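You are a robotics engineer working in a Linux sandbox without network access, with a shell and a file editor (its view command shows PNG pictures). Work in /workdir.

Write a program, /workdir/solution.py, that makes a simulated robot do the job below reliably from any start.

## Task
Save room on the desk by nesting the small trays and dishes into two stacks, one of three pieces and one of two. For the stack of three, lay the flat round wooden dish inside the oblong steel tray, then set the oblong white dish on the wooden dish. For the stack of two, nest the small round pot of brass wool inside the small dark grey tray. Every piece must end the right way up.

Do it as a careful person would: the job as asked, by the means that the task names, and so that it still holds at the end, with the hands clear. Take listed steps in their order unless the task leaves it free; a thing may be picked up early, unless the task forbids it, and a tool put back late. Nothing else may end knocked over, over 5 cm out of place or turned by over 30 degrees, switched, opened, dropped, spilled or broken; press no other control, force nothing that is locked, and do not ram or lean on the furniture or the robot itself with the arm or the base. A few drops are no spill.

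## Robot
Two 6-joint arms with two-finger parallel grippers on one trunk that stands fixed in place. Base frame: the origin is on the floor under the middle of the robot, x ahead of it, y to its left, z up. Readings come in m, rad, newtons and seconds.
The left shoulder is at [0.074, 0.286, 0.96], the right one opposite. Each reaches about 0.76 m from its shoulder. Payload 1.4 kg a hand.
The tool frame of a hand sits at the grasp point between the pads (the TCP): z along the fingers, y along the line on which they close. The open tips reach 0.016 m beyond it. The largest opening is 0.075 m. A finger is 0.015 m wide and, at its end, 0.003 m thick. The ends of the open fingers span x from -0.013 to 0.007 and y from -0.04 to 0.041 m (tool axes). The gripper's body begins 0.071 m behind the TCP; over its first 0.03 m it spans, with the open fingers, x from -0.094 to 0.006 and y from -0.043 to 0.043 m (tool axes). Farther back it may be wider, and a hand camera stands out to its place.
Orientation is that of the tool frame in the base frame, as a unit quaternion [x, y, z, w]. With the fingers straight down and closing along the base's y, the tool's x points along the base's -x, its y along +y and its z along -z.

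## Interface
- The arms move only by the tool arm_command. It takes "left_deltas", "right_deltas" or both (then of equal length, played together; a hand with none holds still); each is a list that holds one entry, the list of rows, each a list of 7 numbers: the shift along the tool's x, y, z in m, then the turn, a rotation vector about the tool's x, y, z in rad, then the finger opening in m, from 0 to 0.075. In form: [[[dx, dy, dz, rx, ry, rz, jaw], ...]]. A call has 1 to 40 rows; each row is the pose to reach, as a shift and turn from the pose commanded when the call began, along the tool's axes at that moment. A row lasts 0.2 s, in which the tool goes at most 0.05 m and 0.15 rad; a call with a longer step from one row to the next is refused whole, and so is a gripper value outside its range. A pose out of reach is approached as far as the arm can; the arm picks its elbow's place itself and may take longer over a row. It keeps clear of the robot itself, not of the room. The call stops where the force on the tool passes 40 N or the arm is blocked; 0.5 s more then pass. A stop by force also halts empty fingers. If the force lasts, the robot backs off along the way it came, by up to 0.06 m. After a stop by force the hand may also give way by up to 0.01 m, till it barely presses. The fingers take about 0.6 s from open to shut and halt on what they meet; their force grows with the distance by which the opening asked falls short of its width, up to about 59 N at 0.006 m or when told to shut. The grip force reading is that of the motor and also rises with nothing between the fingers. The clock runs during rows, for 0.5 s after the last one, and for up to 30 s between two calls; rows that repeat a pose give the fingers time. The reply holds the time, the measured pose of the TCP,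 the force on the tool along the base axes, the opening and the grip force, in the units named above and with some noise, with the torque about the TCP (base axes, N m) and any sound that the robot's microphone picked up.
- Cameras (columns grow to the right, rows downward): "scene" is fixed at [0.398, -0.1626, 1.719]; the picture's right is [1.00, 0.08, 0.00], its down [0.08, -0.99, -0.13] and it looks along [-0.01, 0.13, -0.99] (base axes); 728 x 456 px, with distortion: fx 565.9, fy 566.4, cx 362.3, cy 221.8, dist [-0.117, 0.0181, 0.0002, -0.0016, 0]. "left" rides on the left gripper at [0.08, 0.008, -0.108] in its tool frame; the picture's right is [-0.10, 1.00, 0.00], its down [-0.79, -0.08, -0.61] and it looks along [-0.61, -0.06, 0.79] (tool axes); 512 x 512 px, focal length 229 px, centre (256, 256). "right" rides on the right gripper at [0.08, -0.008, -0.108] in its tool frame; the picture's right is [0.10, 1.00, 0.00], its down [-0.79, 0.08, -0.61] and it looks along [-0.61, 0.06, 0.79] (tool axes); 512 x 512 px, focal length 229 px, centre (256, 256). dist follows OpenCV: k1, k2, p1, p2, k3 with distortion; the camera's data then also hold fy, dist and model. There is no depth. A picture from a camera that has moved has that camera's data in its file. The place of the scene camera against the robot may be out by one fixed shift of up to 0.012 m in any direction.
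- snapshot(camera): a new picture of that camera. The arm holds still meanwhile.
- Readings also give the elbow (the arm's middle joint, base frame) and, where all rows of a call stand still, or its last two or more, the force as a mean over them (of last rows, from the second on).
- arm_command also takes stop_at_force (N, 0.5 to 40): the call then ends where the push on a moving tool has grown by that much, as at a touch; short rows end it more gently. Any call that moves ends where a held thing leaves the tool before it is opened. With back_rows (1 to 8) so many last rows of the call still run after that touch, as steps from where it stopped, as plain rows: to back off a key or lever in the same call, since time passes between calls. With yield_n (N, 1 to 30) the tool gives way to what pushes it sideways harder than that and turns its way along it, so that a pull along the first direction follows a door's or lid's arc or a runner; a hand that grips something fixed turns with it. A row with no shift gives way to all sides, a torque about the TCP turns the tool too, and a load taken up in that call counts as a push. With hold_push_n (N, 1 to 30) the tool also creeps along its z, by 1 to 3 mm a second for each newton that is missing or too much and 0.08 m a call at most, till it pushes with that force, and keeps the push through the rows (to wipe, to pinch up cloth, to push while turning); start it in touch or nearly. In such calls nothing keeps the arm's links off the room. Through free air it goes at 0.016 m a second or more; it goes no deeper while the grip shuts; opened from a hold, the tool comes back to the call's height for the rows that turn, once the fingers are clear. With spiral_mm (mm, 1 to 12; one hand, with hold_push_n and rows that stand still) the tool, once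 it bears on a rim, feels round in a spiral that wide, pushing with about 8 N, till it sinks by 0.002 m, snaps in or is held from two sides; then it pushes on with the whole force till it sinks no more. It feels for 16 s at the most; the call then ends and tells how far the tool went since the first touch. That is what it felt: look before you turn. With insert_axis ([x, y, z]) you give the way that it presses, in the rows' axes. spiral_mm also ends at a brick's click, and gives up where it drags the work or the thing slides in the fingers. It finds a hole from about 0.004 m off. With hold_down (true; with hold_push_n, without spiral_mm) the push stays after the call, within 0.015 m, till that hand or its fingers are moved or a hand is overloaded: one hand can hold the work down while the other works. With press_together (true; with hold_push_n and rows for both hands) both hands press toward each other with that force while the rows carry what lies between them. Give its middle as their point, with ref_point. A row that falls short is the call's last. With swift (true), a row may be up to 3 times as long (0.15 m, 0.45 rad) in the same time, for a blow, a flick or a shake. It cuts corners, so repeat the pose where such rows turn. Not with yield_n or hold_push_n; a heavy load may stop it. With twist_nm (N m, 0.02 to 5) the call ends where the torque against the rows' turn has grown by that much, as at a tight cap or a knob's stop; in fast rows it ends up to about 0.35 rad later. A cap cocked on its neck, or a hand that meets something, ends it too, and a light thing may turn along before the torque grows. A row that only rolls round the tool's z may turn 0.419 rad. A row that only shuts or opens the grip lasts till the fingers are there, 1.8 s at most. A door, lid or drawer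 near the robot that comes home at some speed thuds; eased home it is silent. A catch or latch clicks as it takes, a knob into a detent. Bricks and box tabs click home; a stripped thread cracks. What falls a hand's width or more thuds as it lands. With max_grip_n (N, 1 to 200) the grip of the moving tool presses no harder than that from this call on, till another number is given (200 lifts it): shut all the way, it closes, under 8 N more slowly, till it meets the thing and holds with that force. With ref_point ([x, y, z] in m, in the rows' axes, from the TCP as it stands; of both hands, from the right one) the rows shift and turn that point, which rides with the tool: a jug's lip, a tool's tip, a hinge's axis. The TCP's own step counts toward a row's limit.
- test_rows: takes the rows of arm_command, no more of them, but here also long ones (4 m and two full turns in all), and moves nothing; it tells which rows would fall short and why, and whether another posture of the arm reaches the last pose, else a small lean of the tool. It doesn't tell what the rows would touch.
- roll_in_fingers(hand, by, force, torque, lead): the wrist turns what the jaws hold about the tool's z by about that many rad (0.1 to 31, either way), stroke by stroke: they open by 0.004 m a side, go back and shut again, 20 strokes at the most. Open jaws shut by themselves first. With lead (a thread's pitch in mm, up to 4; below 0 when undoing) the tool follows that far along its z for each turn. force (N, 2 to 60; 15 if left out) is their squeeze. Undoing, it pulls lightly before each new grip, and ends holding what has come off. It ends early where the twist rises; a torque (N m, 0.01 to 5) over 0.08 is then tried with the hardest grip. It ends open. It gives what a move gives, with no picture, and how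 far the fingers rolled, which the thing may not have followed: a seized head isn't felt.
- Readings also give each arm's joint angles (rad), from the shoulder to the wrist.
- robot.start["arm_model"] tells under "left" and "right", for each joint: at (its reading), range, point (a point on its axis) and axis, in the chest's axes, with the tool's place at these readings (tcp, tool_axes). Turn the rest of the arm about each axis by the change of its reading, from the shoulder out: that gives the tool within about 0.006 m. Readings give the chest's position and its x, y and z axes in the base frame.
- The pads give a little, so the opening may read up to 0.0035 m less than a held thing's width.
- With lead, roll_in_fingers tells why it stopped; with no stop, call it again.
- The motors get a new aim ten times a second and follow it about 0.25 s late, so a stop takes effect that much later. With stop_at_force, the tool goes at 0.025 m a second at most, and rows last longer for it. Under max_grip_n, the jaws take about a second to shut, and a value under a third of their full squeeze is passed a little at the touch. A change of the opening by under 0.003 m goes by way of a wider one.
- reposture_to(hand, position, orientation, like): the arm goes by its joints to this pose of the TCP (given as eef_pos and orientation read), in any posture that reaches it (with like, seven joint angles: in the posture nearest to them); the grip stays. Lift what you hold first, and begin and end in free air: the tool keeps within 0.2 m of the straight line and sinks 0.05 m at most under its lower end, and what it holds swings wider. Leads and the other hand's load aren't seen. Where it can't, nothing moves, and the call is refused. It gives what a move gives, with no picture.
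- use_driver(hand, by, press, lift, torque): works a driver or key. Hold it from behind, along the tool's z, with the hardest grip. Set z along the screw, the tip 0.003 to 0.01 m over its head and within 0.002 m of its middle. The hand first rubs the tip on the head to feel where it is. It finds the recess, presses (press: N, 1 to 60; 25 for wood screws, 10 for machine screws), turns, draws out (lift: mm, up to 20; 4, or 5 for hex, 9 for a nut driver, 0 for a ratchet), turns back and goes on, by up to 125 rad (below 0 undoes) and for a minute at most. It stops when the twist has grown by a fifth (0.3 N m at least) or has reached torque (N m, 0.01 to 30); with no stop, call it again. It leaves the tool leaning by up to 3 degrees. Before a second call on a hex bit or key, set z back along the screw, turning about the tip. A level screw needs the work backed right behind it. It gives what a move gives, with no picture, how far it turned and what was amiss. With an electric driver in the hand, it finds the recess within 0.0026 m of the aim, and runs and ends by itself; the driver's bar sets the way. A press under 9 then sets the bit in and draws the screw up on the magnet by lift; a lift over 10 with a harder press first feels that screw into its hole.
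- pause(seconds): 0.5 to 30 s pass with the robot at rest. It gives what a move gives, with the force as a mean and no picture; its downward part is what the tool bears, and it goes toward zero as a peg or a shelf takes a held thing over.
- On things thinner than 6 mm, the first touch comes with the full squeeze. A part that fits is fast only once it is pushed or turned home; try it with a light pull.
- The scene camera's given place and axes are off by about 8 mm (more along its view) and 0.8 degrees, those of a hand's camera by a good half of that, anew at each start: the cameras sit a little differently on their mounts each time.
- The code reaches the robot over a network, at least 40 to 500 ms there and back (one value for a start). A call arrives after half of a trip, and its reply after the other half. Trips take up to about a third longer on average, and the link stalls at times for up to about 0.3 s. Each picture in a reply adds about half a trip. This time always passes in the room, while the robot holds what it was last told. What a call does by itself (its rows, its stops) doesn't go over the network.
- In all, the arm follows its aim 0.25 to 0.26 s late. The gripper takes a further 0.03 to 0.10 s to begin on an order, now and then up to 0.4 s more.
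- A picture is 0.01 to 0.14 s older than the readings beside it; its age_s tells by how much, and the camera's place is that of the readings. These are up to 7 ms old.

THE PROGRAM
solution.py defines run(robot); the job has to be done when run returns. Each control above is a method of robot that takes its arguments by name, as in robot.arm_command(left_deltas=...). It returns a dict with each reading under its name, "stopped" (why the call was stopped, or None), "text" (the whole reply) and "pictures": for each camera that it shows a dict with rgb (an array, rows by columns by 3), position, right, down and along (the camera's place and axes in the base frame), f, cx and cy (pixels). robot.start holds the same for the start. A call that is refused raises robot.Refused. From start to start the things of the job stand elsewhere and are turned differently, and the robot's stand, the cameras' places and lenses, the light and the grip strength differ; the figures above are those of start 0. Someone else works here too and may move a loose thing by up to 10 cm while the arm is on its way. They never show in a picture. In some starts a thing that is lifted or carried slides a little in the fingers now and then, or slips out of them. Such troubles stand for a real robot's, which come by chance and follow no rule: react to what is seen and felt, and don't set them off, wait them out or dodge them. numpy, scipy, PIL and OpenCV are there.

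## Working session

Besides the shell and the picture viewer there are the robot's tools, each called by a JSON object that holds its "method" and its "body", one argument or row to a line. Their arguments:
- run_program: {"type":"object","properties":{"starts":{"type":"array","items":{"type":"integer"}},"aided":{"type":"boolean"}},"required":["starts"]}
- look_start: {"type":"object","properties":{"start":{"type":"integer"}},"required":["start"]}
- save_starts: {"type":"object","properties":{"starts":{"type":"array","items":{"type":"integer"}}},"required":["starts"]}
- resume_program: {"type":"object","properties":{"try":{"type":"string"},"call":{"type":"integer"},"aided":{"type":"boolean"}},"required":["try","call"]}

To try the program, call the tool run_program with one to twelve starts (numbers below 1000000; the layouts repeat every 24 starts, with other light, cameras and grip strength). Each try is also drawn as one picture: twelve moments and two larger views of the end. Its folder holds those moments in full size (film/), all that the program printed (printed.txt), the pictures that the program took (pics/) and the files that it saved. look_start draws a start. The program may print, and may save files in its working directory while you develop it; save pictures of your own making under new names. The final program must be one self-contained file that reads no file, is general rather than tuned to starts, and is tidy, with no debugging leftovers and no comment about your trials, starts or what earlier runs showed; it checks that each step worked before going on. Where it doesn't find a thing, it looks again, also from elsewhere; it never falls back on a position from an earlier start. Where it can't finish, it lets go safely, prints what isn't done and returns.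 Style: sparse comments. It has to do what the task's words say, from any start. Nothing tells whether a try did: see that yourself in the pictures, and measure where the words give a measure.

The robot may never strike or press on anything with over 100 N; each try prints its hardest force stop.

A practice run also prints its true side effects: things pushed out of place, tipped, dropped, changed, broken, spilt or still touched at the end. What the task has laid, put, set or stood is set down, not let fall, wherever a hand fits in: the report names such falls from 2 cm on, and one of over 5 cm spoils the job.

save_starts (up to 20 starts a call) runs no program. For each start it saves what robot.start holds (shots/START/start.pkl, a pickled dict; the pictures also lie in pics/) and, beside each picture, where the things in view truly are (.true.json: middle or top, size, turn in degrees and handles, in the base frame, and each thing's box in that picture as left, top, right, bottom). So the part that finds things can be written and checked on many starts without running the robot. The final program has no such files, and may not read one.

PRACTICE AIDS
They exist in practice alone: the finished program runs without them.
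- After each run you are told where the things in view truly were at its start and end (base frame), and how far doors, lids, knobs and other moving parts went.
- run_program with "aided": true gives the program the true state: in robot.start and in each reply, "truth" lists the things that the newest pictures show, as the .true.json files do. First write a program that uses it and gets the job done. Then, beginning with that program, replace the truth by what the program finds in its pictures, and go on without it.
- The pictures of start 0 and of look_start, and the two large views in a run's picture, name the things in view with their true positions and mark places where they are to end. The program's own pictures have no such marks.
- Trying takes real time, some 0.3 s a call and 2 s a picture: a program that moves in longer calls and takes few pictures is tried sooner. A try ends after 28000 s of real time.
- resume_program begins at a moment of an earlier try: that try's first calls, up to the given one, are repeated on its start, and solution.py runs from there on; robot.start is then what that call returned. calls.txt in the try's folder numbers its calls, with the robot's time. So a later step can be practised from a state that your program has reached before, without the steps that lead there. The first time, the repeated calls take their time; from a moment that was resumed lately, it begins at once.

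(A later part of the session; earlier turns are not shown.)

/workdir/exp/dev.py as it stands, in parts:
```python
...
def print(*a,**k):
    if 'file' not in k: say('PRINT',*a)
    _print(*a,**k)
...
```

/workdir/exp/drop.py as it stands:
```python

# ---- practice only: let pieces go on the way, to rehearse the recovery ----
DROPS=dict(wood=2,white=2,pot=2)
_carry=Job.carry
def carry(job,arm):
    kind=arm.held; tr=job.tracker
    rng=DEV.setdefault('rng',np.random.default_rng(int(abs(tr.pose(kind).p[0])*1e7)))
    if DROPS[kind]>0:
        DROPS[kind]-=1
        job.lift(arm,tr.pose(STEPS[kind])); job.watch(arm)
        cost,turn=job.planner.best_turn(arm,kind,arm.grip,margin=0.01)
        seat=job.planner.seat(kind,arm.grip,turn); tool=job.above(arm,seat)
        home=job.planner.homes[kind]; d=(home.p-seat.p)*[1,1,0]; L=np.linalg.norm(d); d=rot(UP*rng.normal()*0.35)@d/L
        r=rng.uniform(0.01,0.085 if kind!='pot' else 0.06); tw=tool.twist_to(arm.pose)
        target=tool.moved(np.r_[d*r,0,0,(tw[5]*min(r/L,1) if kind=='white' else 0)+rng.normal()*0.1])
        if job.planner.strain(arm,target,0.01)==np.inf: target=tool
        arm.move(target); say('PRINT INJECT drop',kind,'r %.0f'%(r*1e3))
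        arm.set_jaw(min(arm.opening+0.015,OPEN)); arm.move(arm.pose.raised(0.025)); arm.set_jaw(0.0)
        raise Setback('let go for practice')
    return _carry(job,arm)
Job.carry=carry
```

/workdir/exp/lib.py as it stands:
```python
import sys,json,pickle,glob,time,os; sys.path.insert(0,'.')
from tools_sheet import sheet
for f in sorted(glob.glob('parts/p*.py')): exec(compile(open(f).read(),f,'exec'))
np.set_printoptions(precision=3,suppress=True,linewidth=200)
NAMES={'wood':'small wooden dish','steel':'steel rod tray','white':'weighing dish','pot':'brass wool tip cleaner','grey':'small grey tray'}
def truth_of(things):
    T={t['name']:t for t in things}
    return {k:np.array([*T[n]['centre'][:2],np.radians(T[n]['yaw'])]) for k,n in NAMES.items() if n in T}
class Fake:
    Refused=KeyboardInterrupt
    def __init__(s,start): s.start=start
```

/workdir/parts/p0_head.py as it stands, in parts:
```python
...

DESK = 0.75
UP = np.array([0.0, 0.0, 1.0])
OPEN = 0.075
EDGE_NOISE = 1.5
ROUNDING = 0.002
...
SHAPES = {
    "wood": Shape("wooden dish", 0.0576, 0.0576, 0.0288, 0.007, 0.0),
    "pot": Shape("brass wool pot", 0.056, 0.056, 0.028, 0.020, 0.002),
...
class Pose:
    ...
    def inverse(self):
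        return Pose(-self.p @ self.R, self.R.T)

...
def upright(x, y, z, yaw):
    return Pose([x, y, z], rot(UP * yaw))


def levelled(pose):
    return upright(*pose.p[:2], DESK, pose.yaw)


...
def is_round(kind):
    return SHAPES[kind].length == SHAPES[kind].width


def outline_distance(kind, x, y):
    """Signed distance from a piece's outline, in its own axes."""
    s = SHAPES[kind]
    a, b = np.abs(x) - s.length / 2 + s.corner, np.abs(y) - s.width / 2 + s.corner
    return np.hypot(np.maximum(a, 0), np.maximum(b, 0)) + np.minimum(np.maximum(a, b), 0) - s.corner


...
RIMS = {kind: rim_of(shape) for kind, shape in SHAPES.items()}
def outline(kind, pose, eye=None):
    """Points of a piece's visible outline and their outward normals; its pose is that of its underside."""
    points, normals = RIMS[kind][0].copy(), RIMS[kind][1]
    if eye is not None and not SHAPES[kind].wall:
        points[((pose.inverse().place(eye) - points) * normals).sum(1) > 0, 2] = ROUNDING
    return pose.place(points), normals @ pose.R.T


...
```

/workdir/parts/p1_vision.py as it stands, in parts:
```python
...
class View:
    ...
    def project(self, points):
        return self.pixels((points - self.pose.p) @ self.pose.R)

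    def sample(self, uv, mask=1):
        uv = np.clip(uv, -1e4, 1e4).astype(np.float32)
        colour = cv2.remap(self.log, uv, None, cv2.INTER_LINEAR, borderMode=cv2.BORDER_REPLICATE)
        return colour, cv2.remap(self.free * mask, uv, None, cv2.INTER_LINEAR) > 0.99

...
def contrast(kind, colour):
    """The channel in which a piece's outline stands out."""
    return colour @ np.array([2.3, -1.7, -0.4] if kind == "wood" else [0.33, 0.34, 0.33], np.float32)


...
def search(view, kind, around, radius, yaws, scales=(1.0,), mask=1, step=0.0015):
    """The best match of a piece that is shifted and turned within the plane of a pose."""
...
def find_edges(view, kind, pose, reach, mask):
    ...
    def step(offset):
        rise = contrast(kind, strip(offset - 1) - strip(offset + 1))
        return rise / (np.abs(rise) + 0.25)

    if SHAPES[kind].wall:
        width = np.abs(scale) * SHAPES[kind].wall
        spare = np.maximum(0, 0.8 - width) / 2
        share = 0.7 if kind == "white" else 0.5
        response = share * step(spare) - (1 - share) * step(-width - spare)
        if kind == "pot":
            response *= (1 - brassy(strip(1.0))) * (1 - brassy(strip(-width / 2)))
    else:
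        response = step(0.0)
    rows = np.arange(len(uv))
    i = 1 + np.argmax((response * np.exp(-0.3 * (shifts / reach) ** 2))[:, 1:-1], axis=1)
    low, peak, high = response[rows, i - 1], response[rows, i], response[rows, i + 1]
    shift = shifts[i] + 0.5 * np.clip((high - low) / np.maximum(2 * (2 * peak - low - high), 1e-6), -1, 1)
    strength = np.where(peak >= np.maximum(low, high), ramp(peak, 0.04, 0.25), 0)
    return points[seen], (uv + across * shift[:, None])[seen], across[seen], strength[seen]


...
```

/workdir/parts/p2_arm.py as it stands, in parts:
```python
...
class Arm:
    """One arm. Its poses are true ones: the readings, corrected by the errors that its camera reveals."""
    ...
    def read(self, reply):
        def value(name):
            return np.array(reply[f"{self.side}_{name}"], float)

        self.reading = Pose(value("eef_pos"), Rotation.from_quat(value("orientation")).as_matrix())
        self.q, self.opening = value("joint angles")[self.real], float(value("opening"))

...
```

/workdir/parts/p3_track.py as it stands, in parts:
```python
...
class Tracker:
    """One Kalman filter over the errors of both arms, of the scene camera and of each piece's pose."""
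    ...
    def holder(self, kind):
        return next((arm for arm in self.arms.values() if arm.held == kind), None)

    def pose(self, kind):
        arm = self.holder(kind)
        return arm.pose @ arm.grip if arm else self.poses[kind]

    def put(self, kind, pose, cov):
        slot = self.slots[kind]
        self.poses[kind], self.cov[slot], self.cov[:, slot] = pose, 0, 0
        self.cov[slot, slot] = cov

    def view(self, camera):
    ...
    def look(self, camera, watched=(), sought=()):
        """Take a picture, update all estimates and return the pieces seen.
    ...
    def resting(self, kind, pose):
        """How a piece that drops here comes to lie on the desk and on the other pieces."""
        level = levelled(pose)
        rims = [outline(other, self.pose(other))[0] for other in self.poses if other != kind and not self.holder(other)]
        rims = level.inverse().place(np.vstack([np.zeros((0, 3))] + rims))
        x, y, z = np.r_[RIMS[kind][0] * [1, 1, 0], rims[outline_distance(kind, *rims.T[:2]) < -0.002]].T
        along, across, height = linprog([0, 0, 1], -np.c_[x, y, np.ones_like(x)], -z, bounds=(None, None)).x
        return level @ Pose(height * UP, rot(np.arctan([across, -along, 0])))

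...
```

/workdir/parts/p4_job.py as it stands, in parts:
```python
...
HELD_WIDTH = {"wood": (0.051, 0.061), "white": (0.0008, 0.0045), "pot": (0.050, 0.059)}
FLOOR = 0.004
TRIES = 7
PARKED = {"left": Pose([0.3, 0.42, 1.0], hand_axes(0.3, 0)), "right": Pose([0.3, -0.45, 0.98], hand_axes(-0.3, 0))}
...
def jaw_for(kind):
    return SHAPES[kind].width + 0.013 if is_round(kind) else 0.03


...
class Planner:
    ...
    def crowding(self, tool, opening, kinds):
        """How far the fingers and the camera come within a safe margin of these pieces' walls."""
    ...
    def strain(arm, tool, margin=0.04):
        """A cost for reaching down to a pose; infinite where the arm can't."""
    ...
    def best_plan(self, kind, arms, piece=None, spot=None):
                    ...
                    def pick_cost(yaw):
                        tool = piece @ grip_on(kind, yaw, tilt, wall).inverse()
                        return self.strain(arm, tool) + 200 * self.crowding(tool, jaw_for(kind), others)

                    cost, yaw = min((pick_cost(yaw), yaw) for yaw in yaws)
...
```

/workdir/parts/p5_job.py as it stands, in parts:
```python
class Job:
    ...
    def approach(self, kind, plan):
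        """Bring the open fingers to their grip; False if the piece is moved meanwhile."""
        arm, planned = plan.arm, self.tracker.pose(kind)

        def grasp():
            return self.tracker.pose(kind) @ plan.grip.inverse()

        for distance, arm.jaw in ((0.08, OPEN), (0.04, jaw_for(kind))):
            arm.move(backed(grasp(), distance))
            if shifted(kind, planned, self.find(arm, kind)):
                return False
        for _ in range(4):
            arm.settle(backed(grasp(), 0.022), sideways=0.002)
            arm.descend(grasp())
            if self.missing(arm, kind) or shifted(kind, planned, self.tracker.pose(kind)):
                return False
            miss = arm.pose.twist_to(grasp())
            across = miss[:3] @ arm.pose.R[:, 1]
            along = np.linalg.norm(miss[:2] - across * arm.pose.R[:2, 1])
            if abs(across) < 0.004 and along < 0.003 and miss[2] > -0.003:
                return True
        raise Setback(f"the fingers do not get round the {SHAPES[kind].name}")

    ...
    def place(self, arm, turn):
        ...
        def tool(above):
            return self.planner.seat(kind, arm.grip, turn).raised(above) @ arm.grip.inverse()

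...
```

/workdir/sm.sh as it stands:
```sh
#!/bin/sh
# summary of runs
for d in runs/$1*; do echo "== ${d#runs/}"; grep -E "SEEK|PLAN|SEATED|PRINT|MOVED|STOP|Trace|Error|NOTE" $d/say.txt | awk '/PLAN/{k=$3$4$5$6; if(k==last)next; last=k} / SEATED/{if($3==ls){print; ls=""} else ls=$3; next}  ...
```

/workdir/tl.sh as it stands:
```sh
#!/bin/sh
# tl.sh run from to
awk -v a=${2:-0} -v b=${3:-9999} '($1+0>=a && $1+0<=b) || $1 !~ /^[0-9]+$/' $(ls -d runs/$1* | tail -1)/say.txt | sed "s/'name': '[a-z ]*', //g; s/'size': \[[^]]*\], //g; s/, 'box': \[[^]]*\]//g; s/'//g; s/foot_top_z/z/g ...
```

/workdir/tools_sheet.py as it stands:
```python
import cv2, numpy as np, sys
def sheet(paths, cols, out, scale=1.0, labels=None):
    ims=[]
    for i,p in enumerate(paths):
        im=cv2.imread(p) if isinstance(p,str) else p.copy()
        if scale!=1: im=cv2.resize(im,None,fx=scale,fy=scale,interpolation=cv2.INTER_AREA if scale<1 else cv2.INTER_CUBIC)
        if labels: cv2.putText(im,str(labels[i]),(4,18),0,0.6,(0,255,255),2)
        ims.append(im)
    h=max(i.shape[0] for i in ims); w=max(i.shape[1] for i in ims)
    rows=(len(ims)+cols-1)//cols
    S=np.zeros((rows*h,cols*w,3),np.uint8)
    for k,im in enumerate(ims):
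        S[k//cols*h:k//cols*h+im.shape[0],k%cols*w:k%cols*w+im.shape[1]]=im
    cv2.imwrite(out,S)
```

View /workdir/viz/a.jpg

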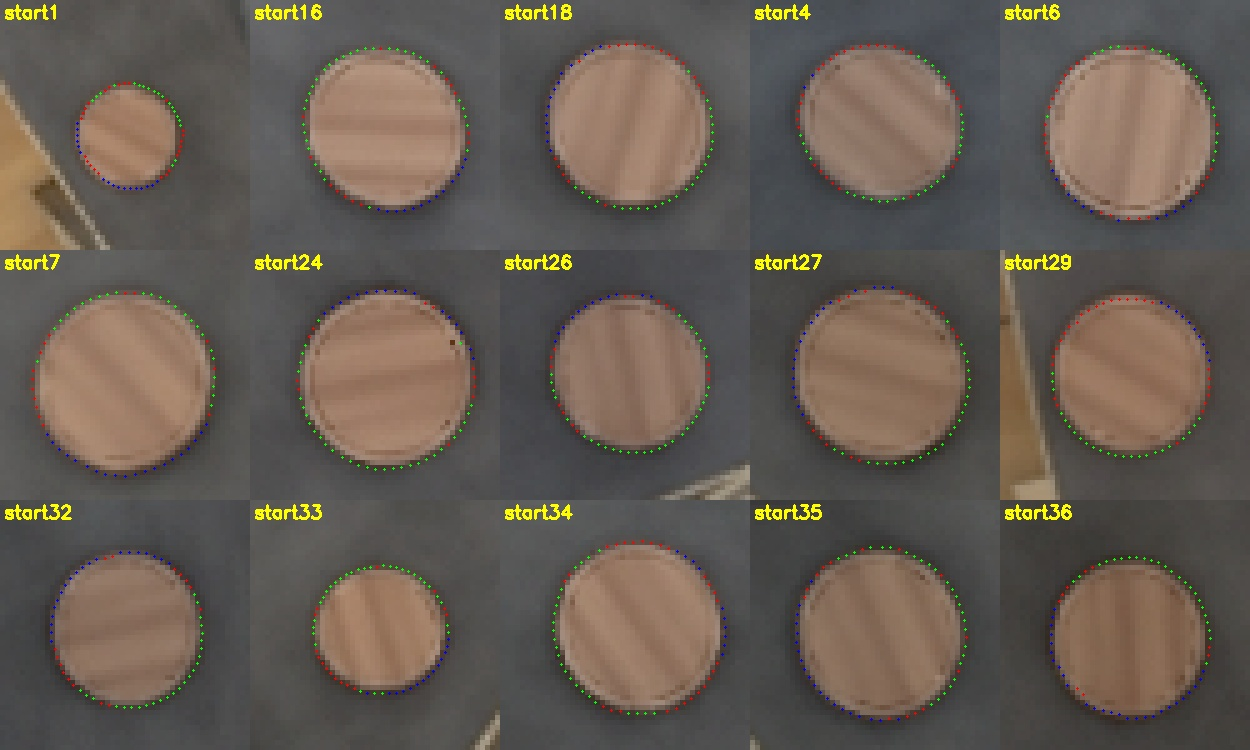

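```bash
cd /workdir; cat > exp/wb.py <<'E'
exec(open('exp/lib.py').read())
# radial profile of channels across the wood's edge, scene camera, centred on the colour blob
prof=[]
for f in sorted(glob.glob('runs/019*/rec.pkl')):
    D=pickle.load(open(f,'rb')); rb=Fake(D['start']); arms={s:Arm(rb,s) for s in('left','right')}; tr=Tracker(rb,arms)
    L=[l for l in D['looks'] if l['camera']=='scene' and 'wood' in l['sought']]
    r=D['calls'][L[0]['n']-1][2]; rb.snapshot=lambda camera: r
    for s,a in arms.items(): a.q=L[0]['arms'][s]['q']
    seen=tr.look('scene',sought=['pot','white','steel','grey']); v=tr.view('scene'); T=truth_of(r['truth'])['wood']
    P=search(v,'wood',upright(*T[:2],DESK,0),0.04,[0],step=0.0005).pose
    pts,n=outline('wood',P,v.pose.p); uv=v.project(pts); ac=v.project(pts+1e-3*n)-uv; mmpx=1/np.linalg.norm(ac,axis=1).mean(); ac/=np.linalg.norm(ac,axis=1,keepdims=True)
    sh=np.arange(-4,4.1,1); col=v.sample(uv[:,None]+ac[:,None]*sh[:,None])[0]-v.desk
    c=contrast('wood',col).mean(0); lin=(np.exp(col)@np.array([2.3,-1.7,-0.6])).mean(0)
    print(f[9:-8],'%.2f mm/px'%mmpx,'log',c.round(2),'lin',lin.round(2),'lum',col.mean((0,2)).round(2))
E
python exp/wb.py
```

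```text
start24 1.71 mm/px log [ 0.82  0.82  0.79  0.66  0.5   0.25  0.05 -0.02 -0.02] lin [1.16 1.14 1.07 0.88 0.56 0.26 0.09 0.03 0.02] lum [ 0.28  0.24  0.22  0.21 -0.1  -0.39 -0.4  -0.32 -0.27]
start26 1.94 mm/px log [ 0.81  0.8   0.76  0.65  0.48  0.24  0.04 -0.02 -0.03] lin [1.18 1.14 1.05 0.86 0.55 0.25 0.08 0.02 0.02] lum [ 0.3   0.28  0.25  0.2  -0.06 -0.34 -0.32 -0.26 -0.24]
start27 1.73 mm/px log [ 0.74  0.73  0.69  0.61  0.44  0.22  0.05 -0.03 -0.05] lin [1.04 1.   0.91 0.74 0.49 0.25 0.09 0.03 0.  ] lum [ 0.26  0.24  0.21  0.08 -0.14 -0.34 -0.4  -0.35 -0.29]
start29 1.91 mm/px log [ 0.73  0.72  0.69  0.62  0.47  0.28  0.09 -0.01 -0.03] lin [0.99 0.96 0.9  0.76 0.53 0.3  0.12 0.04 0.03] lum [ 0.22  0.2   0.18  0.1  -0.07 -0.29 -0.39 -0.36 -0.3 ]
start32 1.99 mm/px log [ 0.76  0.75  0.74  0.64  0.49  0.27  0.04 -0.03 -0.04] lin [1.05 1.02 0.97 0.83 0.55 0.26 0.09 0.03 0.02] lum [ 0.24  0.23  0.19  0.19 -0.02 -0.41 -0.43 -0.34 -0.3 ]
start33 2.36 mm/px log [ 0.83  0.8   0.75  0.64  0.47  0.25  0.06 -0.01 -0.03] lin [1.2  1.16 1.05 0.83 0.55 0.27 0.1  0.04 0.02] lum [ 0.29  0.29  0.27  0.13 -0.14 -0.33 -0.35 -0.28 -0.25]
start34 1.77 mm/px log [ 0.79  0.77  0.73  0.63  0.44  0.23  0.03 -0.03 -0.04] lin [1.14 1.1  1.01 0.81 0.52 0.25 0.08 0.02 0.01] lum [ 0.28  0.29  0.27  0.12 -0.11 -0.35 -0.36 -0.29 -0.25]
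start35 1.78 mm/px log [ 0.77  0.76  0.75  0.63  0.5   0.25  0.01 -0.06 -0.05] lin [1.05 1.03 0.97 0.82 0.52 0.23 0.07 0.02 0.01] lum [ 0.22  0.21  0.15  0.19 -0.12 -0.5  -0.49 -0.41 -0.35]
start36 1.94 mm/px log [ 0.78  0.77  0.76  0.66  0.53  0.33  0.09 -0.02 -0.03] lin [1.1  1.07 1.03 0.88 0.61 0.33 0.12 0.03 0.02] lum [ 0.26  0.26  0.22  0.23  0.02 -0.35 -0.43 -0.34 -0.29]
```

```bash
cd /workdir; cat > exp/wq.py <<'E'
exec(open('exp/lib.py').read())
import multiprocessing as mp
src=open('parts/p1_vision.py').read()
def job(arg):
    off,f=arg
    exec(src.replace("response = step(0.0)","response = step(%s)"%off),globals())
    Q={}; _abs=Tracker.absorb
    def absorb(s,c,v,r): Q.update(r.quality); _abs(s,c,v,r)
    Tracker.absorb=absorb
    D=pickle.load(open(f,'rb')); rb=Fake(D['start']); arms={s:Arm(rb,s) for s in('left','right')}; tr=Tracker(rb,arms); out=[]; started=False
    for L in D['looks']:
        if any(x['held']=='white' for x in L['arms'].values()) or L['n']>60: break
        for s,a in arms.items():
            x=L['arms'][s]; a.travel=x['travel']; a.finger_edges=[0]*9
            a.q,a.opening,a.reading,a.mount=x['q'],x['opening'],Pose(*x['reading']),Pose(*D['looks'][-1]['arms'][s]['mount'])
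            if a.held and not x['held']: k=a.held; p=tr.pose(k); a.held=None; tr.put(k,p,Tracker.LOOSE)
            if x['held'] and not a.held: a.grip=Pose(*x['grip']); a.held=x['held']
        r=D['calls'][L['n']-1][2]; rb.snapshot=lambda camera: r; Q.clear(); T={k:t for t in r.get('truth',[]) for k,n in NAMES.items() if t['name']==n}
        if 'wood' not in tr.poses and 'wood' in L['poses']: tr.put('wood',Pose(*L['poses']['wood']),Tracker.SLID)
        tr.handled=L['handled']; seen=tr.look(L['camera'],[k for k in L['watched'] if k in tr.poses],L['sought'])
        if 'wood' in L['watched']+L['sought'] and 'wood' in T:
            st='scene' if L['camera']=='scene' else 'held' if tr.holder('wood') else 'tray' if 'wood' in tr.handled else 'desk'
            p=tr.pose('wood') if 'wood' in seen else None
            out.append((st,Q.get('wood',0),*( (p.p[2]+0.0035-T['wood']['centre'][2],p.lean) if p else (np.nan,np.nan))))
    Tracker.absorb=_abs
    return out
fs=sorted(glob.glob('runs/019*/rec.pkl'))
for off in sys.argv[1:]:
    with mp.Pool(os.cpu_count()) as p: R=sum(p.map(job,[(off,f) for f in fs]),[])
    for st in ('scene','desk','held','tray'):
        A=np.array([r[1:] for r in R if r[0]==st]); print(off,st,len(A),'q mean %.2f min %.2f'%(A[:,0].mean(),A[:,0].min()),'miss',(A[:,0]==0).sum(),'dz %.1f+-%.1f'%(np.nanmean(A[:,1])*1e3,np.nanstd(A[:,1])*1e3),'lean %.1f'%np.degrees(np.nanmean(A[:,2])))
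E
nproc; time OMP_NUM_THREADS=1 python exp/wq.py 0.0 0.35 0.7
```

```text
2
0.0 scene 19 q mean 0.46 min 0.00 miss 7 dz 3.4+-19.5 lean 0.8
0.0 desk 48 q mean 0.61 min 0.00 miss 8 dz 0.4+-0.3 lean 0.0
0.0 held 37 q mean 0.73 min 0.48 miss 0 dz -0.1+-1.2 lean 0.8
0.0 tray 19 q mean 0.00 min 0.00 miss 19 dz nan+-nan lean nan
0.35 scene 19 q mean 0.67 min 0.00 miss 1 dz -2.2+-2.6 lean 1.0
0.35 desk 48 q mean 0.71 min 0.00 miss 3 dz 0.4+-0.3 lean 0.0
0.35 held 37 q mean 0.72 min 0.47 miss 0 dz -0.1+-1.3 lean 0.9
0.35 tray 19 q mean 0.00 min 0.00 miss 19 dz nan+-nan lean nan
0.7 scene 19 q mean 0.65 min 0.00 miss 2 dz -1.6+-2.4 lean 0.6
0.7 desk 48 q mean 0.73 min 0.00 miss 2 dz 0.4+-0.3 lean 0.0
0.7 held 37 q mean 0.71 min 0.47 miss 0 dz -0.1+-1.5 lean 1.3
0.7 tray 19 q mean 0.00 min 0.00 miss 19 dz nan+-nan lean nan/workdir/exp/wq.py:31: RuntimeWarning: Mean of empty slice
  A=np.array([r[1:] for r in R if r[0]==st]); print(off,st,len(A),'q mean %.2f min %.2f'%(A[:,0].mean(),A[:,0].min()),'miss',(A[:,0]==0).sum(),'dz %.1f+-%.1f'%(np.nanmean(A[:,1])*1e3,np.nanstd(A[:,1])*1e3),'lean %.1f'%np.degrees(np.nanmean(A[:,2])))
numpy/lib/_nanfunctions_impl.py:2015: RuntimeWarning: Degrees of freedom <= 0 for slice.
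  var = nanvar(a, axis=axis, dtype=dtype, out=out, ddof=ddof,

real	4m49.096s
user	8m40.281s
sys	0m4.753s
```

```bash
cd /workdir; sed -i 's/response = step(0.0)/response = step(COLOUR_BLEED)/' parts/p1_vision.py; sed -i 's/^EDGE_NOISE = 1.5$/EDGE_NOISE, COLOUR_BLEED = 1.5, 0.5  # pixels/' parts/p0_head.py; ./build.sh exp/dev.py exp/drop.py
```

```text
(no output)
```

{"method": "run_program", "body": {
  "starts": [34,37,38],
  "aided": true
}}

```text
start 34: the program ran to its end; ended at 637 s after 355 calls; force stops 0; side effects: none; picture: runs/021_start34/film.png
truly, at the start (base frame, m): small wooden dish middle [0.581, -0.163, 0.753], turned 93.0 degrees; steel rod tray middle [0.434, 0.031, 0.76], turned -131.0 degrees; weighing dish middle [0.262, 0.122, 0.757], turned 63.0 degrees; brass wool tip cleaner middle [0.493, -0.073, 0.76], turned 95.0 degrees; small grey tray middle [0.588, -0.027, 0.757], turned 145.0 degrees; small copper square middle [0.449, 0.35, 0.764], turned -37.0 degrees; solder wire reel middle [0.315, 0.392, 0.764], turned -45.0 degrees; heatproof tile middle [0.449, 0.35, 0.756], turned -45.0 degrees; rechargeable battery middle [0.177, 0.389, 0.757], turned -45.0 degrees; mobile phone middle [0.633, 0.159, 0.754], turned -52.0 degrees; soldering iron lead middle [0.294, 0.513, 0.757]; photos disc middle [0.704, 0.053, 0.756], turned -25.0 degrees; photos disc holder middle [0.704, 0.053, 0.754], turned -38.0 degrees
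truly, at the end (base frame, m): steel rod tray middle [0.436, 0.031, 0.76], turned -131.0 degrees; weighing dish middle [0.437, 0.035, 0.771], turned 49.0 degrees; brass wool tip cleaner middle [0.576, -0.028, 0.764], turned 121.0 degrees; small grey tray middle [0.587, -0.028, 0.757], turned 146.0 degrees; solder wire reel middle [0.315, 0.392, 0.764], turned -45.0 degrees; soldering iron lead middle [0.294, 0.513, 0.757]; soldering iron middle [0.468, 0.557, 0.788], turned -45.0 degrees; rechargeable battery middle [0.177, 0.389, 0.757], turned -45.0 degrees; small copper square middle [0.449, 0.35, 0.764], turned -37.0 degrees; heatproof tile middle [0.449, 0.35, 0.756], turned -45.0 degrees; soldering station switch middle [0.4, 0.605, 0.786], turned to -11.0 degrees (shut -11.0, open 11.0); soldering iron rest middle [0.449, 0.541, 0.772], turned -45.0 degrees; soldering heat dial middle [0.359, 0.634, 0.79], turned to 0.0 degrees (shut 0.0, open 240.0); soldering station middle [0.421, 0.675, 0.797], turned -45.0 degrees; soldering station plug middle [0.511, 0.78, 0.842], turned -45.0 degrees
truly, parts that move: soldering station switch turns from -11 (shut) to 11 (open) degrees: -11 at the start, -11 to -11 on the way, -11 at the end; soldering heat dial turns from 0 (shut) to 240 (open) degrees: 0 at the start, 0 to 0 on the way, 0 at the end
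Setback: the fingers do not get round the wooden dish.
Setback: the fingers do not get round the wooden dish.
Setback: the fingers do not get round the wooden dish.
Setback: the fingers do not get round the wooden dish.
Setback: let go for practice.
Setback: let go for practice.
Setback: let go for practice.
Setback: let go for practice.
Setback: let go for practice.
Both stacks are done.

start 37: the program ran to its end; ended at 547 s after 335 calls; force stops 0; side effects: none; picture: runs/021_start37/film.png
truly, at the start (base frame, m): small wooden dish middle [0.552, -0.177, 0.753], turned -56.0 degrees; steel rod tray middle [0.438, 0.106, 0.76], turned -144.0 degrees; weighing dish middle [0.264, 0.154, 0.757], turned -13.0 degrees; brass wool tip cleaner middle [0.496, -0.06, 0.76], turned -19.0 degrees; small grey tray middle [0.615, -0.049, 0.757], turned -45.0 degrees; solder wire reel middle [0.35, 0.357, 0.764], turned -45.0 degrees; rechargeable battery middle [0.177, 0.318, 0.757], turned -45.0 degrees; rechargeable battery middle [0.212, 0.354, 0.757], turned -45.0 degrees; small copper square middle [0.484, 0.315, 0.764], turned -37.0 degrees; heatproof tile middle [0.484, 0.315, 0.756], turned -45.0 degrees; mobile phone middle [0.668, 0.124, 0.754], turned -52.0 degrees; soldering iron lead middle [0.329, 0.478, 0.757]
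truly, at the end (base frame, m): steel rod tray middle [0.438, 0.104, 0.76], turned -145.0 degrees; weighing dish middle [0.439, 0.109, 0.771], turned 36.0 degrees; brass wool tip cleaner middle [0.618, -0.05, 0.764], turned -67.0 degrees; small grey tray middle [0.615, -0.05, 0.757], turned -45.0 degrees; solder wire reel middle [0.35, 0.357, 0.764], turned -45.0 degrees; soldering iron lead middle [0.329, 0.478, 0.757]; rechargeable battery middle [0.212, 0.354, 0.757], turned -45.0 degrees; rechargeable battery middle [0.177, 0.318, 0.757], turned -45.0 degrees; soldering iron middle [0.503, 0.522, 0.788], turned -45.0 degrees; soldering station switch middle [0.435, 0.57, 0.786], turned to -11.0 degrees (shut -11.0, open 11.0); small copper square middle [0.484, 0.315, 0.764], turned -37.0 degrees; soldering iron rest middle [0.484, 0.506, 0.772], turned -45.0 degrees; heatproof tile middle [0.484, 0.315, 0.756], turned -45.0 degrees; soldering station middle [0.456, 0.64, 0.797], turned -45.0 degrees; battery charger middle [0.647, 0.463, 0.763], turned -45.0 degrees; soldering station plug middle [0.546, 0.745, 0.842], turned -45.0 degrees
truly, parts that move: right contact spring slides from 0 (shut) to 4 (open) mm: -0 at the start, -0 to -0 on the way, -0 at the end; soldering station switch turns from -11 (shut) to 11 (open) degrees: -11 at the start, -11 to -11 on the way, -11 at the end
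Setback: let go for practice.
Setback: let go for practice.
Setback: the fingers do not get round the wooden dish.
Setback: the fingers do not get round the wooden dish.
Setback: let go for practice.
Setback: let go for practice.
Setback: let go for practice.
Setback: let go for practice.
Both stacks are done.

start 38: the program ran to its end; ended at 572 s after 317 calls; force stops 0; side effects: none; picture: runs/021_start38/film.png
truly, at the start (base frame, m): small wooden dish middle [0.634, -0.255, 0.753], turned 102.0 degrees; steel rod tray middle [0.499, 0.085, 0.76], turned 127.0 degrees; weighing dish middle [0.332, 0.0, 0.757], turned 127.0 degrees; brass wool tip cleaner middle [0.486, -0.149, 0.76], turned -119.0 degrees; small grey tray middle [0.577, -0.028, 0.757], turned -145.0 degrees; rechargeable battery middle [0.177, 0.318, 0.757], turned -45.0 degrees; rechargeable battery middle [0.212, 0.353, 0.757], turned -45.0 degrees; solder wire reel middle [0.35, 0.357, 0.764], turned -45.0 degrees; small copper square middle [0.484, 0.315, 0.764], turned -37.0 degrees; heatproof tile middle [0.484, 0.315, 0.756], turned -45.0 degrees
truly, at the end (base frame, m): small wooden dish middle [0.634, -0.255, 0.753], turned 102.0 degrees; steel rod tray middle [0.499, 0.085, 0.76], turned 127.0 degrees; weighing dish middle [0.332, 0.0, 0.757], turned 127.0 degrees; brass wool tip cleaner middle [0.58, -0.027, 0.764], turned -97.0 degrees; small grey tray middle [0.578, -0.028, 0.757], turned -145.0 degrees; solder wire reel middle [0.35, 0.357, 0.764], turned -45.0 degrees; soldering iron lead middle [0.329, 0.478, 0.757]; rechargeable battery middle [0.212, 0.353, 0.757], turned -45.0 degrees; rechargeable battery middle [0.177, 0.318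, 0.757], turned -45.0 degrees; soldering iron middle [0.503, 0.522, 0.788], turned -45.0 degrees; soldering heat dial middle [0.395, 0.598, 0.79], turned to 0.0 degrees (shut 0.0, open 240.0); small copper square middle [0.484, 0.315, 0.764], turned -37.0 degrees; soldering iron rest middle [0.484, 0.506, 0.772], turned -45.0 degrees; heatproof tile middle [0.484, 0.315, 0.756], turned -45.0 degrees; soldering station middle [0.456, 0.64, 0.797], turned -45.0 degrees; battery charger middle [0.647, 0.463, 0.763], turned -45.0 degrees
truly, parts that move: soldering heat dial turns from 0 (shut) to 240 (open) degrees: 0 at the start, 0 to 0 on the way, 0 at the end; soldering station switch turns from -11 (shut) to 11 (open) degrees: -11 at the start, -11 to -11 on the way, -11 at the end
Setback: the fingers do not get round the wooden dish.
Setback: the fingers do not get round the wooden dish.
Setback: the fingers do not get round the wooden dish.
Setback: the fingers do not get round the wooden dish.
Setback: the fingers do not get round the wooden dish.
Setback: the fingers do not get round the wooden dish.
Setback: the fingers do not get round the wooden dish.
Setback: let go for practice.
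Setback: let go for practice.
Not done: the wooden dish is not nested in the steel tray.
Not done: the white dish is not nested in the steel tray.
```

```bash
cd /workdir; N=70 ./sm.sh 021
```

```text
== 021_start34
 4 wood right t15 c0.77; 10 MOVED wood (52,56,0) 1 T 0; 13 wood right t34 c2.16; 36 Setback: the fingers do not get round the wooden dish.; 43 wood right t38 c2.54; 46 wood right t34 c2.52; 72 Setback: the fingers do not get round the wooden dish.; 79 wood right t38 c2.52;108 Setback: the fingers do not get round the wooden dish.;144 Setback: the fingers do not get round the wooden dish.;151 wood right t34 c2.89;167 INJECT drop wood r 15;170 Setback: let go for practice.;175 MOVED wood (-182,132,-20) -10 T 19;175 SEEK s wood q0.82 z9.6 l22 e(-8.9,7.2,-2.1) T19;177 wood left t0 c0.03;181 UNS wood (7.7,-17.6,13) true (-7.4,16.1,11.5) t19;194 INJECT drop wood r 55;197 Setback: let go for practice.;202 MOVED wood (-17,5,-34) 1 T 0;202 SEEK s wood q0.70 z-1.4 l1 e(-8.1,5.6,-4.9) T0;204 SEEK s wood q0.73 z-1.8 l1 e(-8.4,5.2,-5.3) T0;204 wood left t8 c0.26;212 SEEK l wood q0.83 z1.2 l1 e(-8.5,4.1,-2.3) T0;238 S wood (-1,-0.8,4.1) true (1.4,-0.1,3.5) t0;241 white right t8 c0.29;255 INJECT drop white r 28;258 Setback: let go for practice.;263 MOVED white (156,-66,-10) -16 T 0;263 SEEK s white q1.00 z19.6 l1 e(-10.9,4,-0.4) T0;264 white left t0 c0.31;268 UNS white (6.3,27.5,21) true (-6.9,-27.2,20) t0;281 INJECT drop white r 36;284 Setback: let go for practice.;289 MOVED white (-10,3,-17) -4 T 0;289 SEEK s white q1.00 z19.6 l1 e(-10,4.5,-0.4) T0;294 UNS white (2.7,38,21) true (-2.7,-38.1,20) t0;323 S white (4.3,1.8,15.6) true (-3.7,-1.9,14) t6;325 pot right t28 c1.64;339 INJECT drop pot r 13;342 Setback: let go for practice.;347 MOVED pot (88,47,-28) 25 T 0;347 SEEK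 s pot q1.00 z-0.8 l1 e(-8.4,4.4,-4.8) T0;348 pot right t34 c3.05;349 pot to spot (324,74) left t34 c2.76;349 pot from spot right t34 c1.69;355 Both stacks are done.;
== 021_start37
 4 wood right t28 c1.74; 10 MOVED wood (53,-38,1) -4 T 0; 13 MOVED wood (22,-16,0) 3 T 0; 25 INJECT drop wood r 49; 28 Setback: let go for practice.; 33 MOVED wood (-158,283,-20) 32 T 28; 33 SEEK s wood q0.73 z12.2 l25 e(5.3,7,0.4) T28; 35 wood left t28 c1.43; 37 wood left t34 c1.85; 48 INJECT drop wood r 24; 51 Setback: let go for practice.; 56 MOVED wood (-15,39,-36) 10 T 22; 56 SEEK s wood q0.90 z10.7 l24 e(7.1,6.7,-3.1) T22; 58 wood left t0 c0.20; 62 UNS wood (2.3,-23.6,14.2) true (-2.7,21.8,13.5) t22; 87 Setback: the fingers do not get round the wooden dish.; 94 wood left t8 c0.42; 98 UNS wood (2.2,-21,14.2) true (-2,19.7,12.5) t21;125 Setback: the fingers do not get round the wooden dish.;132 wood left t0 c0.44;136 UNS wood (2,-19.3,14.2) true (-1.8,18.4,12.5) t20;164 MOVED wood (0,0,-3) 0 T 0;164 MOVED steel (0,-3,0) -1 T 0;166 S wood (1.5,-0.5,3) true (-1.4,-0.2,3.5) t0;169 white left t-15 c0.68;182 INJECT drop white r 59;185 Setback: let go for practice.;190 MOVED white (110,-8,-22) 48 T 20;190 SEEK s white q1.00 z11.9 l20 e(6.9,5.3,0.5) T20;191 white left t0 c0.24;204 INJECT drop white r 76;207 Setback: let go for practice.;212 MOVED white (-24,-15,-34) 4 T 18;212 SEEK s white q1.00 z12.2 l19 e(6,5.3,0.8) T18;214 SEEK s wood q0.75 z-1.6 l3 e(7.6,7.9,-5.1) T0;229 SEEK l wood q0.87 z0.7 l2 e(9.2,5.7,-2.8) T0;244 S white (3.9,3.2,13.7) true (-3.7,-3.5,14) t6;246 pot right t42 c2.24;248 pot right t38 c2.16;265 INJECT drop pot r 52;268 Setback: let go for practice.;273 MOVED pot (61,-18,-34) -5 T 0;273 SEEK s pot q1.00 z-0.4 l2 e(6.1,3.4,-0.4) T0;274 pot right t42 c2.24;288 INJECT drop pot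 r 22;291 Setback: let go for practice.;296 MOVED pot (64,22,-21) -27 T 15;296 SEEK s pot q0.99 z7.8 l16 e(6.9,3.6,-2.6) T15;297 pot right t50 c3.19;298 pot to spot (396,-16) right t50 c3.12;298 pot from spot right t38 c2.43;302 UNS pot (-3.3,21.1,10.9) true (3.5,-17.7,10) t15;304 pot right t50 c2.96;333 S pot (-1.4,-1.9,4.9) true (2.1,2.1,4) t0;335 Both stacks are done.;
== 021_start38
 4 wood right t34 c1.60; 31 Setback: the fingers do not get round the wooden dish.; 38 wood right t28 c1.73; 64 Setback: the fingers do not get round the wooden dish.; 71 wood right t38 c1.88; 98 Setback: the fingers do not get round the wooden dish.;105 wood right t34 c1.90;130 Setback: the fingers do not get round the wooden dish.;137 wood right t28 c2.06;164 Setback: the fingers do not get round the wooden dish.;171 wood right t38 c2.18;197 Setback: the fingers do not get round the wooden dish.;204 wood right t42 c2.18;229 Setback: the fingers do not get round the wooden dish.;236 pot left t38 c1.93;250 INJECT drop pot r 44;253 Setback: let go for practice.;258 MOVED pot (50,80,-24) 2 T 21;258 SEEK s pot q0.94 z7.9 l16 e(0.2,3.2,-1.5) T21;260 pot left t34 c1.97;277 INJECT drop pot r 54;280 Setback: let go for practice.;285 MOVED pot (-6,-25,-38) 32 T 0;285 SEEK s pot q1.00 z0.2 l1 e(-2.6,2.5,0.2) T0;287 pot right t34 c1.99;314 S pot (2.3,-0.3,4.7) true (-2.2,0.3,4) t0;317 Not done: the wooden dish is not nested in the steel tray.;317 Not done: the white dish is not nested in the steel tray.;
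```

```bash
cd /workdir; W=150 ./tl.sh 021_start38 1 31; echo; W=150 ./tl.sh 021_start34 13 28;  echo; W=170 ./tl.sh 021_start37 64 80
```

```text
  1   move l to (300.0,420.0,250.0) err (-1.0,1.1,-0.1) (0.8,-0.2,0.1) e1.59 F [-2.9, -1.8, -1.7] open 75.0 
  2   move r to (300.0,-450.0,230.0) err (1.2,-0.4,-0.6) (0.1,0.1,0.4) e1.59 F [-1.3, -0.7, 0.1] open 75.0 
  3 look s pot q1.00 z-0.0 l0.0 e(4.2,9.8,-0.0) T0|white q1.00 z-0.0 l0.0 e(1.9,9.7,-0.0)0.8 T0|steel q0.99 z0.0 l0.0 e(3.4,11.9,0.0)0.2 T0|grey q0.99
  4 look s wood q0.82 z0.0 l0.0 e(6.1,11.0,0.5) T0|pot|white|steel|grey
  4 PLAN wood  right tilt 34 family 0 cost 1.60
  5   move r to (591.7,-248.7,151.8) err (-1.1,-0.1,1.0) (0.6,0.4,-0.4) e1.28 F [-6.1, 0.0, -1.4] open 75.0 
  6 look r wood q0.77 z0.0 l0.0 e(4.8,7.9,0.5) T0
  6 PLAN wood  right tilt 34 family 0 cost 1.60
  7   move r to (609.9,-249.8,87.8) err (-0.4,-0.5,4.6) (-0.1,-0.8,-0.1) e1.30 F [-1.4, 0.0, 1.0] open 75.0 
  8 look r wood q0.80 z0.0 l0.0 e(4.5,7.3,0.5) T0
  9   move r to (620.7,-249.3,51.2) err (-2.9,1.1,-3.0) (-0.2,0.9,-0.1) e1.27 F [-5.9, 0.0, 1.6] open 71.0 
 10 look r wood q0.80 z0.0 l0.0 e(4.5,7.5,0.5) T0
 11   move r to (625.7,-248.7,34.7) err (1.5,0.4,-1.2) (-0.1,-0.1,0.0) e1.24 F [-2.8, -0.2, 2.2] open 71.0 
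 12   move r to (631.8,-248.2,14.6) err (-1.2,-0.0,2.1) (0.0,-0.0,0.2) e1.21 F [-7.5, -0.5, 2.1] open 71.0 contact
 13   move r to (631.8,-248.2,12.6) err (-1.1,-0.2,3.9) (-0.1,-0.0,0.0) e1.21 F [-5.6, -0.5, 1.9] open 71.0 contact
 14   move r to (631.8,-248.2,10.7) err (-1.1,0.1,5.7) (0.0,-0.0,0.1) e1.21 F [-4.9, -0.5, 3.3] open 71.0 contact
 15 look r wood q0.67 z0.0 l0.0 e(4.5,7.5,0.5) T0
 16   move r to (625.7,-248.6,34.7) err (3.1,0.3,5.1) (0.2,-0.6,-0.0) e1.23 F [6.0, 0.3, -1.7] open 71.0 
 17   move r to (625.7,-248.6,34.7) err (-0.0,-0.4,-0.4) (0.1,-0.3,-0.1) e1.24 F [1.3, 0.6, 2.2] open 71.0 
 18   move r to (631.8,-248.1,14.6) err (-4.1,-0.1,2.8) (0.1,0.5,0.1) e1.22 F [-8.8, -1.6, 3.9] open 71.0 contact
 19   move r to (631.8,-248.1,11.8) err (-3.8,-0.2,5.4) (0.0,0.9,0.2) e1.20 F [-8.9, -0.5, 5.1] open 71.0 contact
 20   move r to (631.8,-248.1,9.6) err (-3.6,-0.8,7.8) (0.1,1.1,-0.0) e1.19 F [-4.2, -1.0, 6.9] open 70.9 contact
 21 look r wood q0.66 z0.0 l0.0 e(4.4,7.6,0.5) T0
 22   move r to (625.6,-248.6,34.7) err (0.9,0.4,1.7) (-0.1,-0.3,0.3) e1.24 F [5.1, 0.3, -1.4] open 71.0 
 23   move r to (631.7,-248.0,14.6) err (-3.8,-1.0,3.7) (-0.0,0.6,-0.1) e1.21 F [-9.3, -1.7, 4.2] open 71.0 contact
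 24   move r to (631.7,-248.0,11.0) err (-3.7,-1.2,7.0) (0.2,0.6,0.1) e1.21 F [-8.4, -0.7, 4.8] open 71.0 contact
 25   move r to (631.7,-248.0,9.6) err (-3.7,-0.1,8.1) (0.1,0.8,0.2) e1.20 F [-9.4, -1.0, 5.6] open 70.9 contact
 26 look r wood q0.64 z0.0 l0.0 e(4.4,7.6,0.5) T0
 27   move r to (625.6,-248.6,34.7) err (-0.9,-0.5,-2.9) (-0.0,0.3,0.1) e1.23 F [4.7, 0.1, -2.0] open 71.0 
 28   move r to (631.7,-248.0,14.6) err (-4.2,-1.1,4.1) (-0.1,0.7,0.2) e1.21 F [-9.0, -0.8, 3.7] open 71.0 contact
 29   move r to (631.7,-248.0,10.6) err (-4.1,-1.2,7.9) (0.1,0.8,0.1) e1.20 F [-5.8, 0.0, 6.1] open 70.9 contact
 30   move r to (631.7,-248.0,9.6) err (-4.1,-0.7,8.9) (-0.0,0.8,0.1) e1.20 F [-4.2, -1.5, 5.9] open 70.9 contact
 31 look r wood q0.66 z0.0 l0.0 e(4.4,7.6,0.5) T0
 31 PRINT Setback: the fingers do not get round the wooden dish.

 13 look r wood q0.70 z-0.0 l0.0 e(-8.8,7.2,0.5) T0|grey
 13 PLAN wood  right tilt 34 family 0 cost 2.16
 14   move r to (595.6,-94.6,87.8) err (0.9,0.8,8.8) (0.3,-0.6,0.2) e0.98 F [4.8, 2.5, 0.5] open 75.0 
 15 look r wood q0.73 z0.0 l0.0 e(-8.5,6.9,0.5) T0|grey
 16   move r to (606.9,-96.8,51.2) err (-1.2,-2.2,-2.1) (-0.2,0.4,-0.3) e0.95 F [-6.4, -2.6, 0.0] open 71.0 
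 17 look r wood q0.80 z0.0 l0.0 e(-8.3,6.8,0.5) T0|grey
 18   move r to (612.0,-97.8,34.8) err (-0.1,-1.0,-0.6) (-0.2,-0.1,-0.1) e0.93 F [-7.8, -2.7, 0.8] open 71.0 
 19   move r to (618.1,-98.9,14.6) err (2.0,0.0,3.0) (0.1,-0.2,0.2) e0.87 F [-6.1, -2.1, 0.2] open 71.0 contact
 20   move r to (618.1,-98.9,11.6) err (3.3,1.5,5.1) (0.1,-0.8,0.1) e0.88 F [4.4, 3.2, 2.8] open 71.0 contact
 21   move r to (618.1,-98.9,9.6) err (3.3,0.7,6.8) (0.1,-0.8,0.1) e0.88 F [0.4, 1.7, 2.9] open 71.0 contact
 22 look r wood q0.77 z0.0 l0.0 e(-8.2,6.8,0.5) T0
 23   move r to (612.2,-97.8,34.8) err (-1.8,0.5,-4.1) (-0.2,0.4,0.4) e0.90 F [4.8, 1.0, -1.7] open 71.0 
 24   move r to (618.2,-98.9,14.6) err (3.0,-0.5,4.0) (0.1,-0.5,0.0) e0.84 F [-3.7, -1.1, 0.9] open 71.0 contact
 25   move r to (618.2,-98.9,10.7) err (3.1,0.9,6.9) (0.2,-0.8,0.2) e0.86 F [-10.0, -3.6, 2.1] open 71.0 contact
 26   move r to (618.2,-98.9,9.6) err (3.1,0.6,7.8) (0.1,-0.9,-0.2) e0.85 F [-10.8, -5.0, 4.2] open 71.0 contact
 27 look r wood q0.72 z0.0 l0.0 e(-8.1,6.8,0.5) T0
 28   move r to (612.2,-97.8,34.8) err (-0.6,-0.5,-1.6) (0.2,0.1,-0.1) e0.90 F [8.8, 3.5, -1.7] open 71.0 

 64 look l wood q0.80 z14.2 l22.0 e(6.7,5.3,0.4) T22|pot|steel|grey
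 64 PLAN wood  left tilt 0 family 0 cost 0.15
 65   move l to (450.5,111.9,104.2) err (1.2,0.7,1.5) (-0.1,-0.1,0.6) e1.55 F [-1.2, 0.8, 2.0] open 74.7 
 66 look l wood q0.88 z14.3 l21.9 e(6.6,5.4,0.5) T22|pot|steel
 67   move l to (454.1,105.3,65.8) err (0.4,-1.8,-0.1) (-0.1,-0.3,-0.1) e1.58 F [0.0, 1.1, 1.9] open 70.8 
 68 look l wood q0.83 z14.2 l21.6 e(6.5,5.4,0.5) T22|pot|steel
 69   move l to (455.6,102.3,48.5) err (-1.5,0.7,0.8) (0.1,0.5,-0.2) e1.58 F [-1.7, 0.6, 2.2] open 70.8 
 70   move l to (457.6,98.7,27.2) err (-3.3,1.3,5.6) (0.2,0.6,-0.1) e1.59 F [-5.9, 2.4, 4.8] open 70.8 contact
 71   move l to (457.6,98.7,22.2) err (-3.2,1.3,10.5) (0.2,0.6,-0.1) e1.59 F [-5.7, 2.2, 5.9] open 70.8 contact
 72 look l wood q0.76 z13.9 l21.0 e(6.6,5.2,1.1) T22|pot|steel
 73   move l to (455.8,101.9,48.2) err (1.1,-0.7,1.2) (-0.2,-0.1,-0.1) e1.56 F [3.4, -1.2, -2.2] open 70.8 
 74   move l to (457.8,98.5,26.9) err (0.8,0.3,4.9) (-0.2,-0.2,0.3) e1.57 F [1.0, 0.9, 2.7] open 70.8 contact
 75   move l to (457.8,98.5,22.0) err (0.8,0.4,9.7) (-0.2,-0.3,0.2) e1.57 F [0.6, 0.2, 5.5] open 70.8 contact
 76   move l to (457.8,98.5,21.9) err (1.1,0.6,9.6) (-0.3,-0.4,-0.0) e1.57 F [-5.4, 1.8, 4.3] open 70.8 contact
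 77 look l wood q0.80 z13.6 l20.8 e(7.7,5.2,0.8) T21|pot|steel
 78   move l to (455.8,101.8,47.9) err (2.0,-1.1,2.8) (-0.3,-0.3,0.1) e1.56 F [1.8, -1.1, -2.0] open 70.8 
 79   move l to (455.8,101.8,47.9) err (-1.1,1.6,-1.3) (0.2,-0.1,0.0) e1.58 F [-1.5, -0.5, 2.3] open 70.8 
 80   move l to (457.8,98.4,26.6) err (2.5,-0.5,5.7) (-0.3,-0.5,0.2) e1.56 F [-2.8, 1.6, 2.5] open 70.9 contact
```

```bash
cd /workdir; python - <<'E'
def sub(f,a,b,n=1):
    s=open(f).read(); assert s.count(a)==n,(f,a,s.count(a)); open(f,'w').write(s.replace(a,b))
sub('parts/p0_head.py','0.0576, 0.0576, 0.0288','0.057, 0.057, 0.0285')
f='parts/p3_track.py'
s=open(f).read(); a=s.index("        level = levelled(pose)\n"); b=s.index("        along, across, height = linprog")
s=s[:a]+'''        level, supports = levelled(pose), [RIMS[kind][0] * [1, 1, 0]]
        for other in self.poses:
            if other != kind and not self.holder(other):
                beneath = level.inverse() @ self.pose(other)
                rim = outline(other, beneath)[0]
                inside = outline_distance(other, *beneath.inverse().place(supports[0]).T[:2]) < 0
                supports += [rim[outline_distance(kind, *rim.T[:2]) < -0.002], supports[0][inside] + FLOOR * UP]
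        x, y, z = np.vstack(supports).T
'''+s[b:]
open(f,'w').write(s)
sub('parts/p4_job.py',"FLOOR = 0.004\n","")
sub('parts/p0_head.py',"DESK = 0.75\n","DESK = 0.75\nFLOOR = 0.004  # of a tray, above the desk\n")
sub('parts/p4_job.py','''                        return self.strain(arm, tool) + 200 * self.crowding(tool, jaw_for(kind), others)
''','''                        askew = 4 * abs(tool.R[2, 1]) * is_round(kind)
                        return self.strain(arm, tool) + 200 * self.crowding(tool, jaw_for(kind), others) + askew
''')
sub('parts/p5_job.py',"and miss[2] > -0.003:","and miss[2] > -0.0045:")
E
for f in runs/01[89]*/say.txt; do awk '/contact/{if(!t){t=$5}; l=$5" "$7} /jaw . 0.0/{print t,l,$NF; exit} /PLAN|look/{if(0)t=""} /move/&&!/contact/{t=""}' $f | sed -E 's/\([-0-9.]*,[-0-9.]*,([-0-9.]*)\)/\1/g' | awk '{printf "%.1f ", $2+$3-$1}'; done; ./build.sh exp/dev.py exp/drop.py; sed -i 's/^DROPS=dict(wood=2,white=2,pot=2)/DROPS=dict(wood=2,white=1,pot=1)/' solution.py
```

```text
0.3 0.9 1.6 1.4 1.2 1.4 1.4 1.2 1.5 0.6 1.6 1.9 1.6 1.3 1.4 
```

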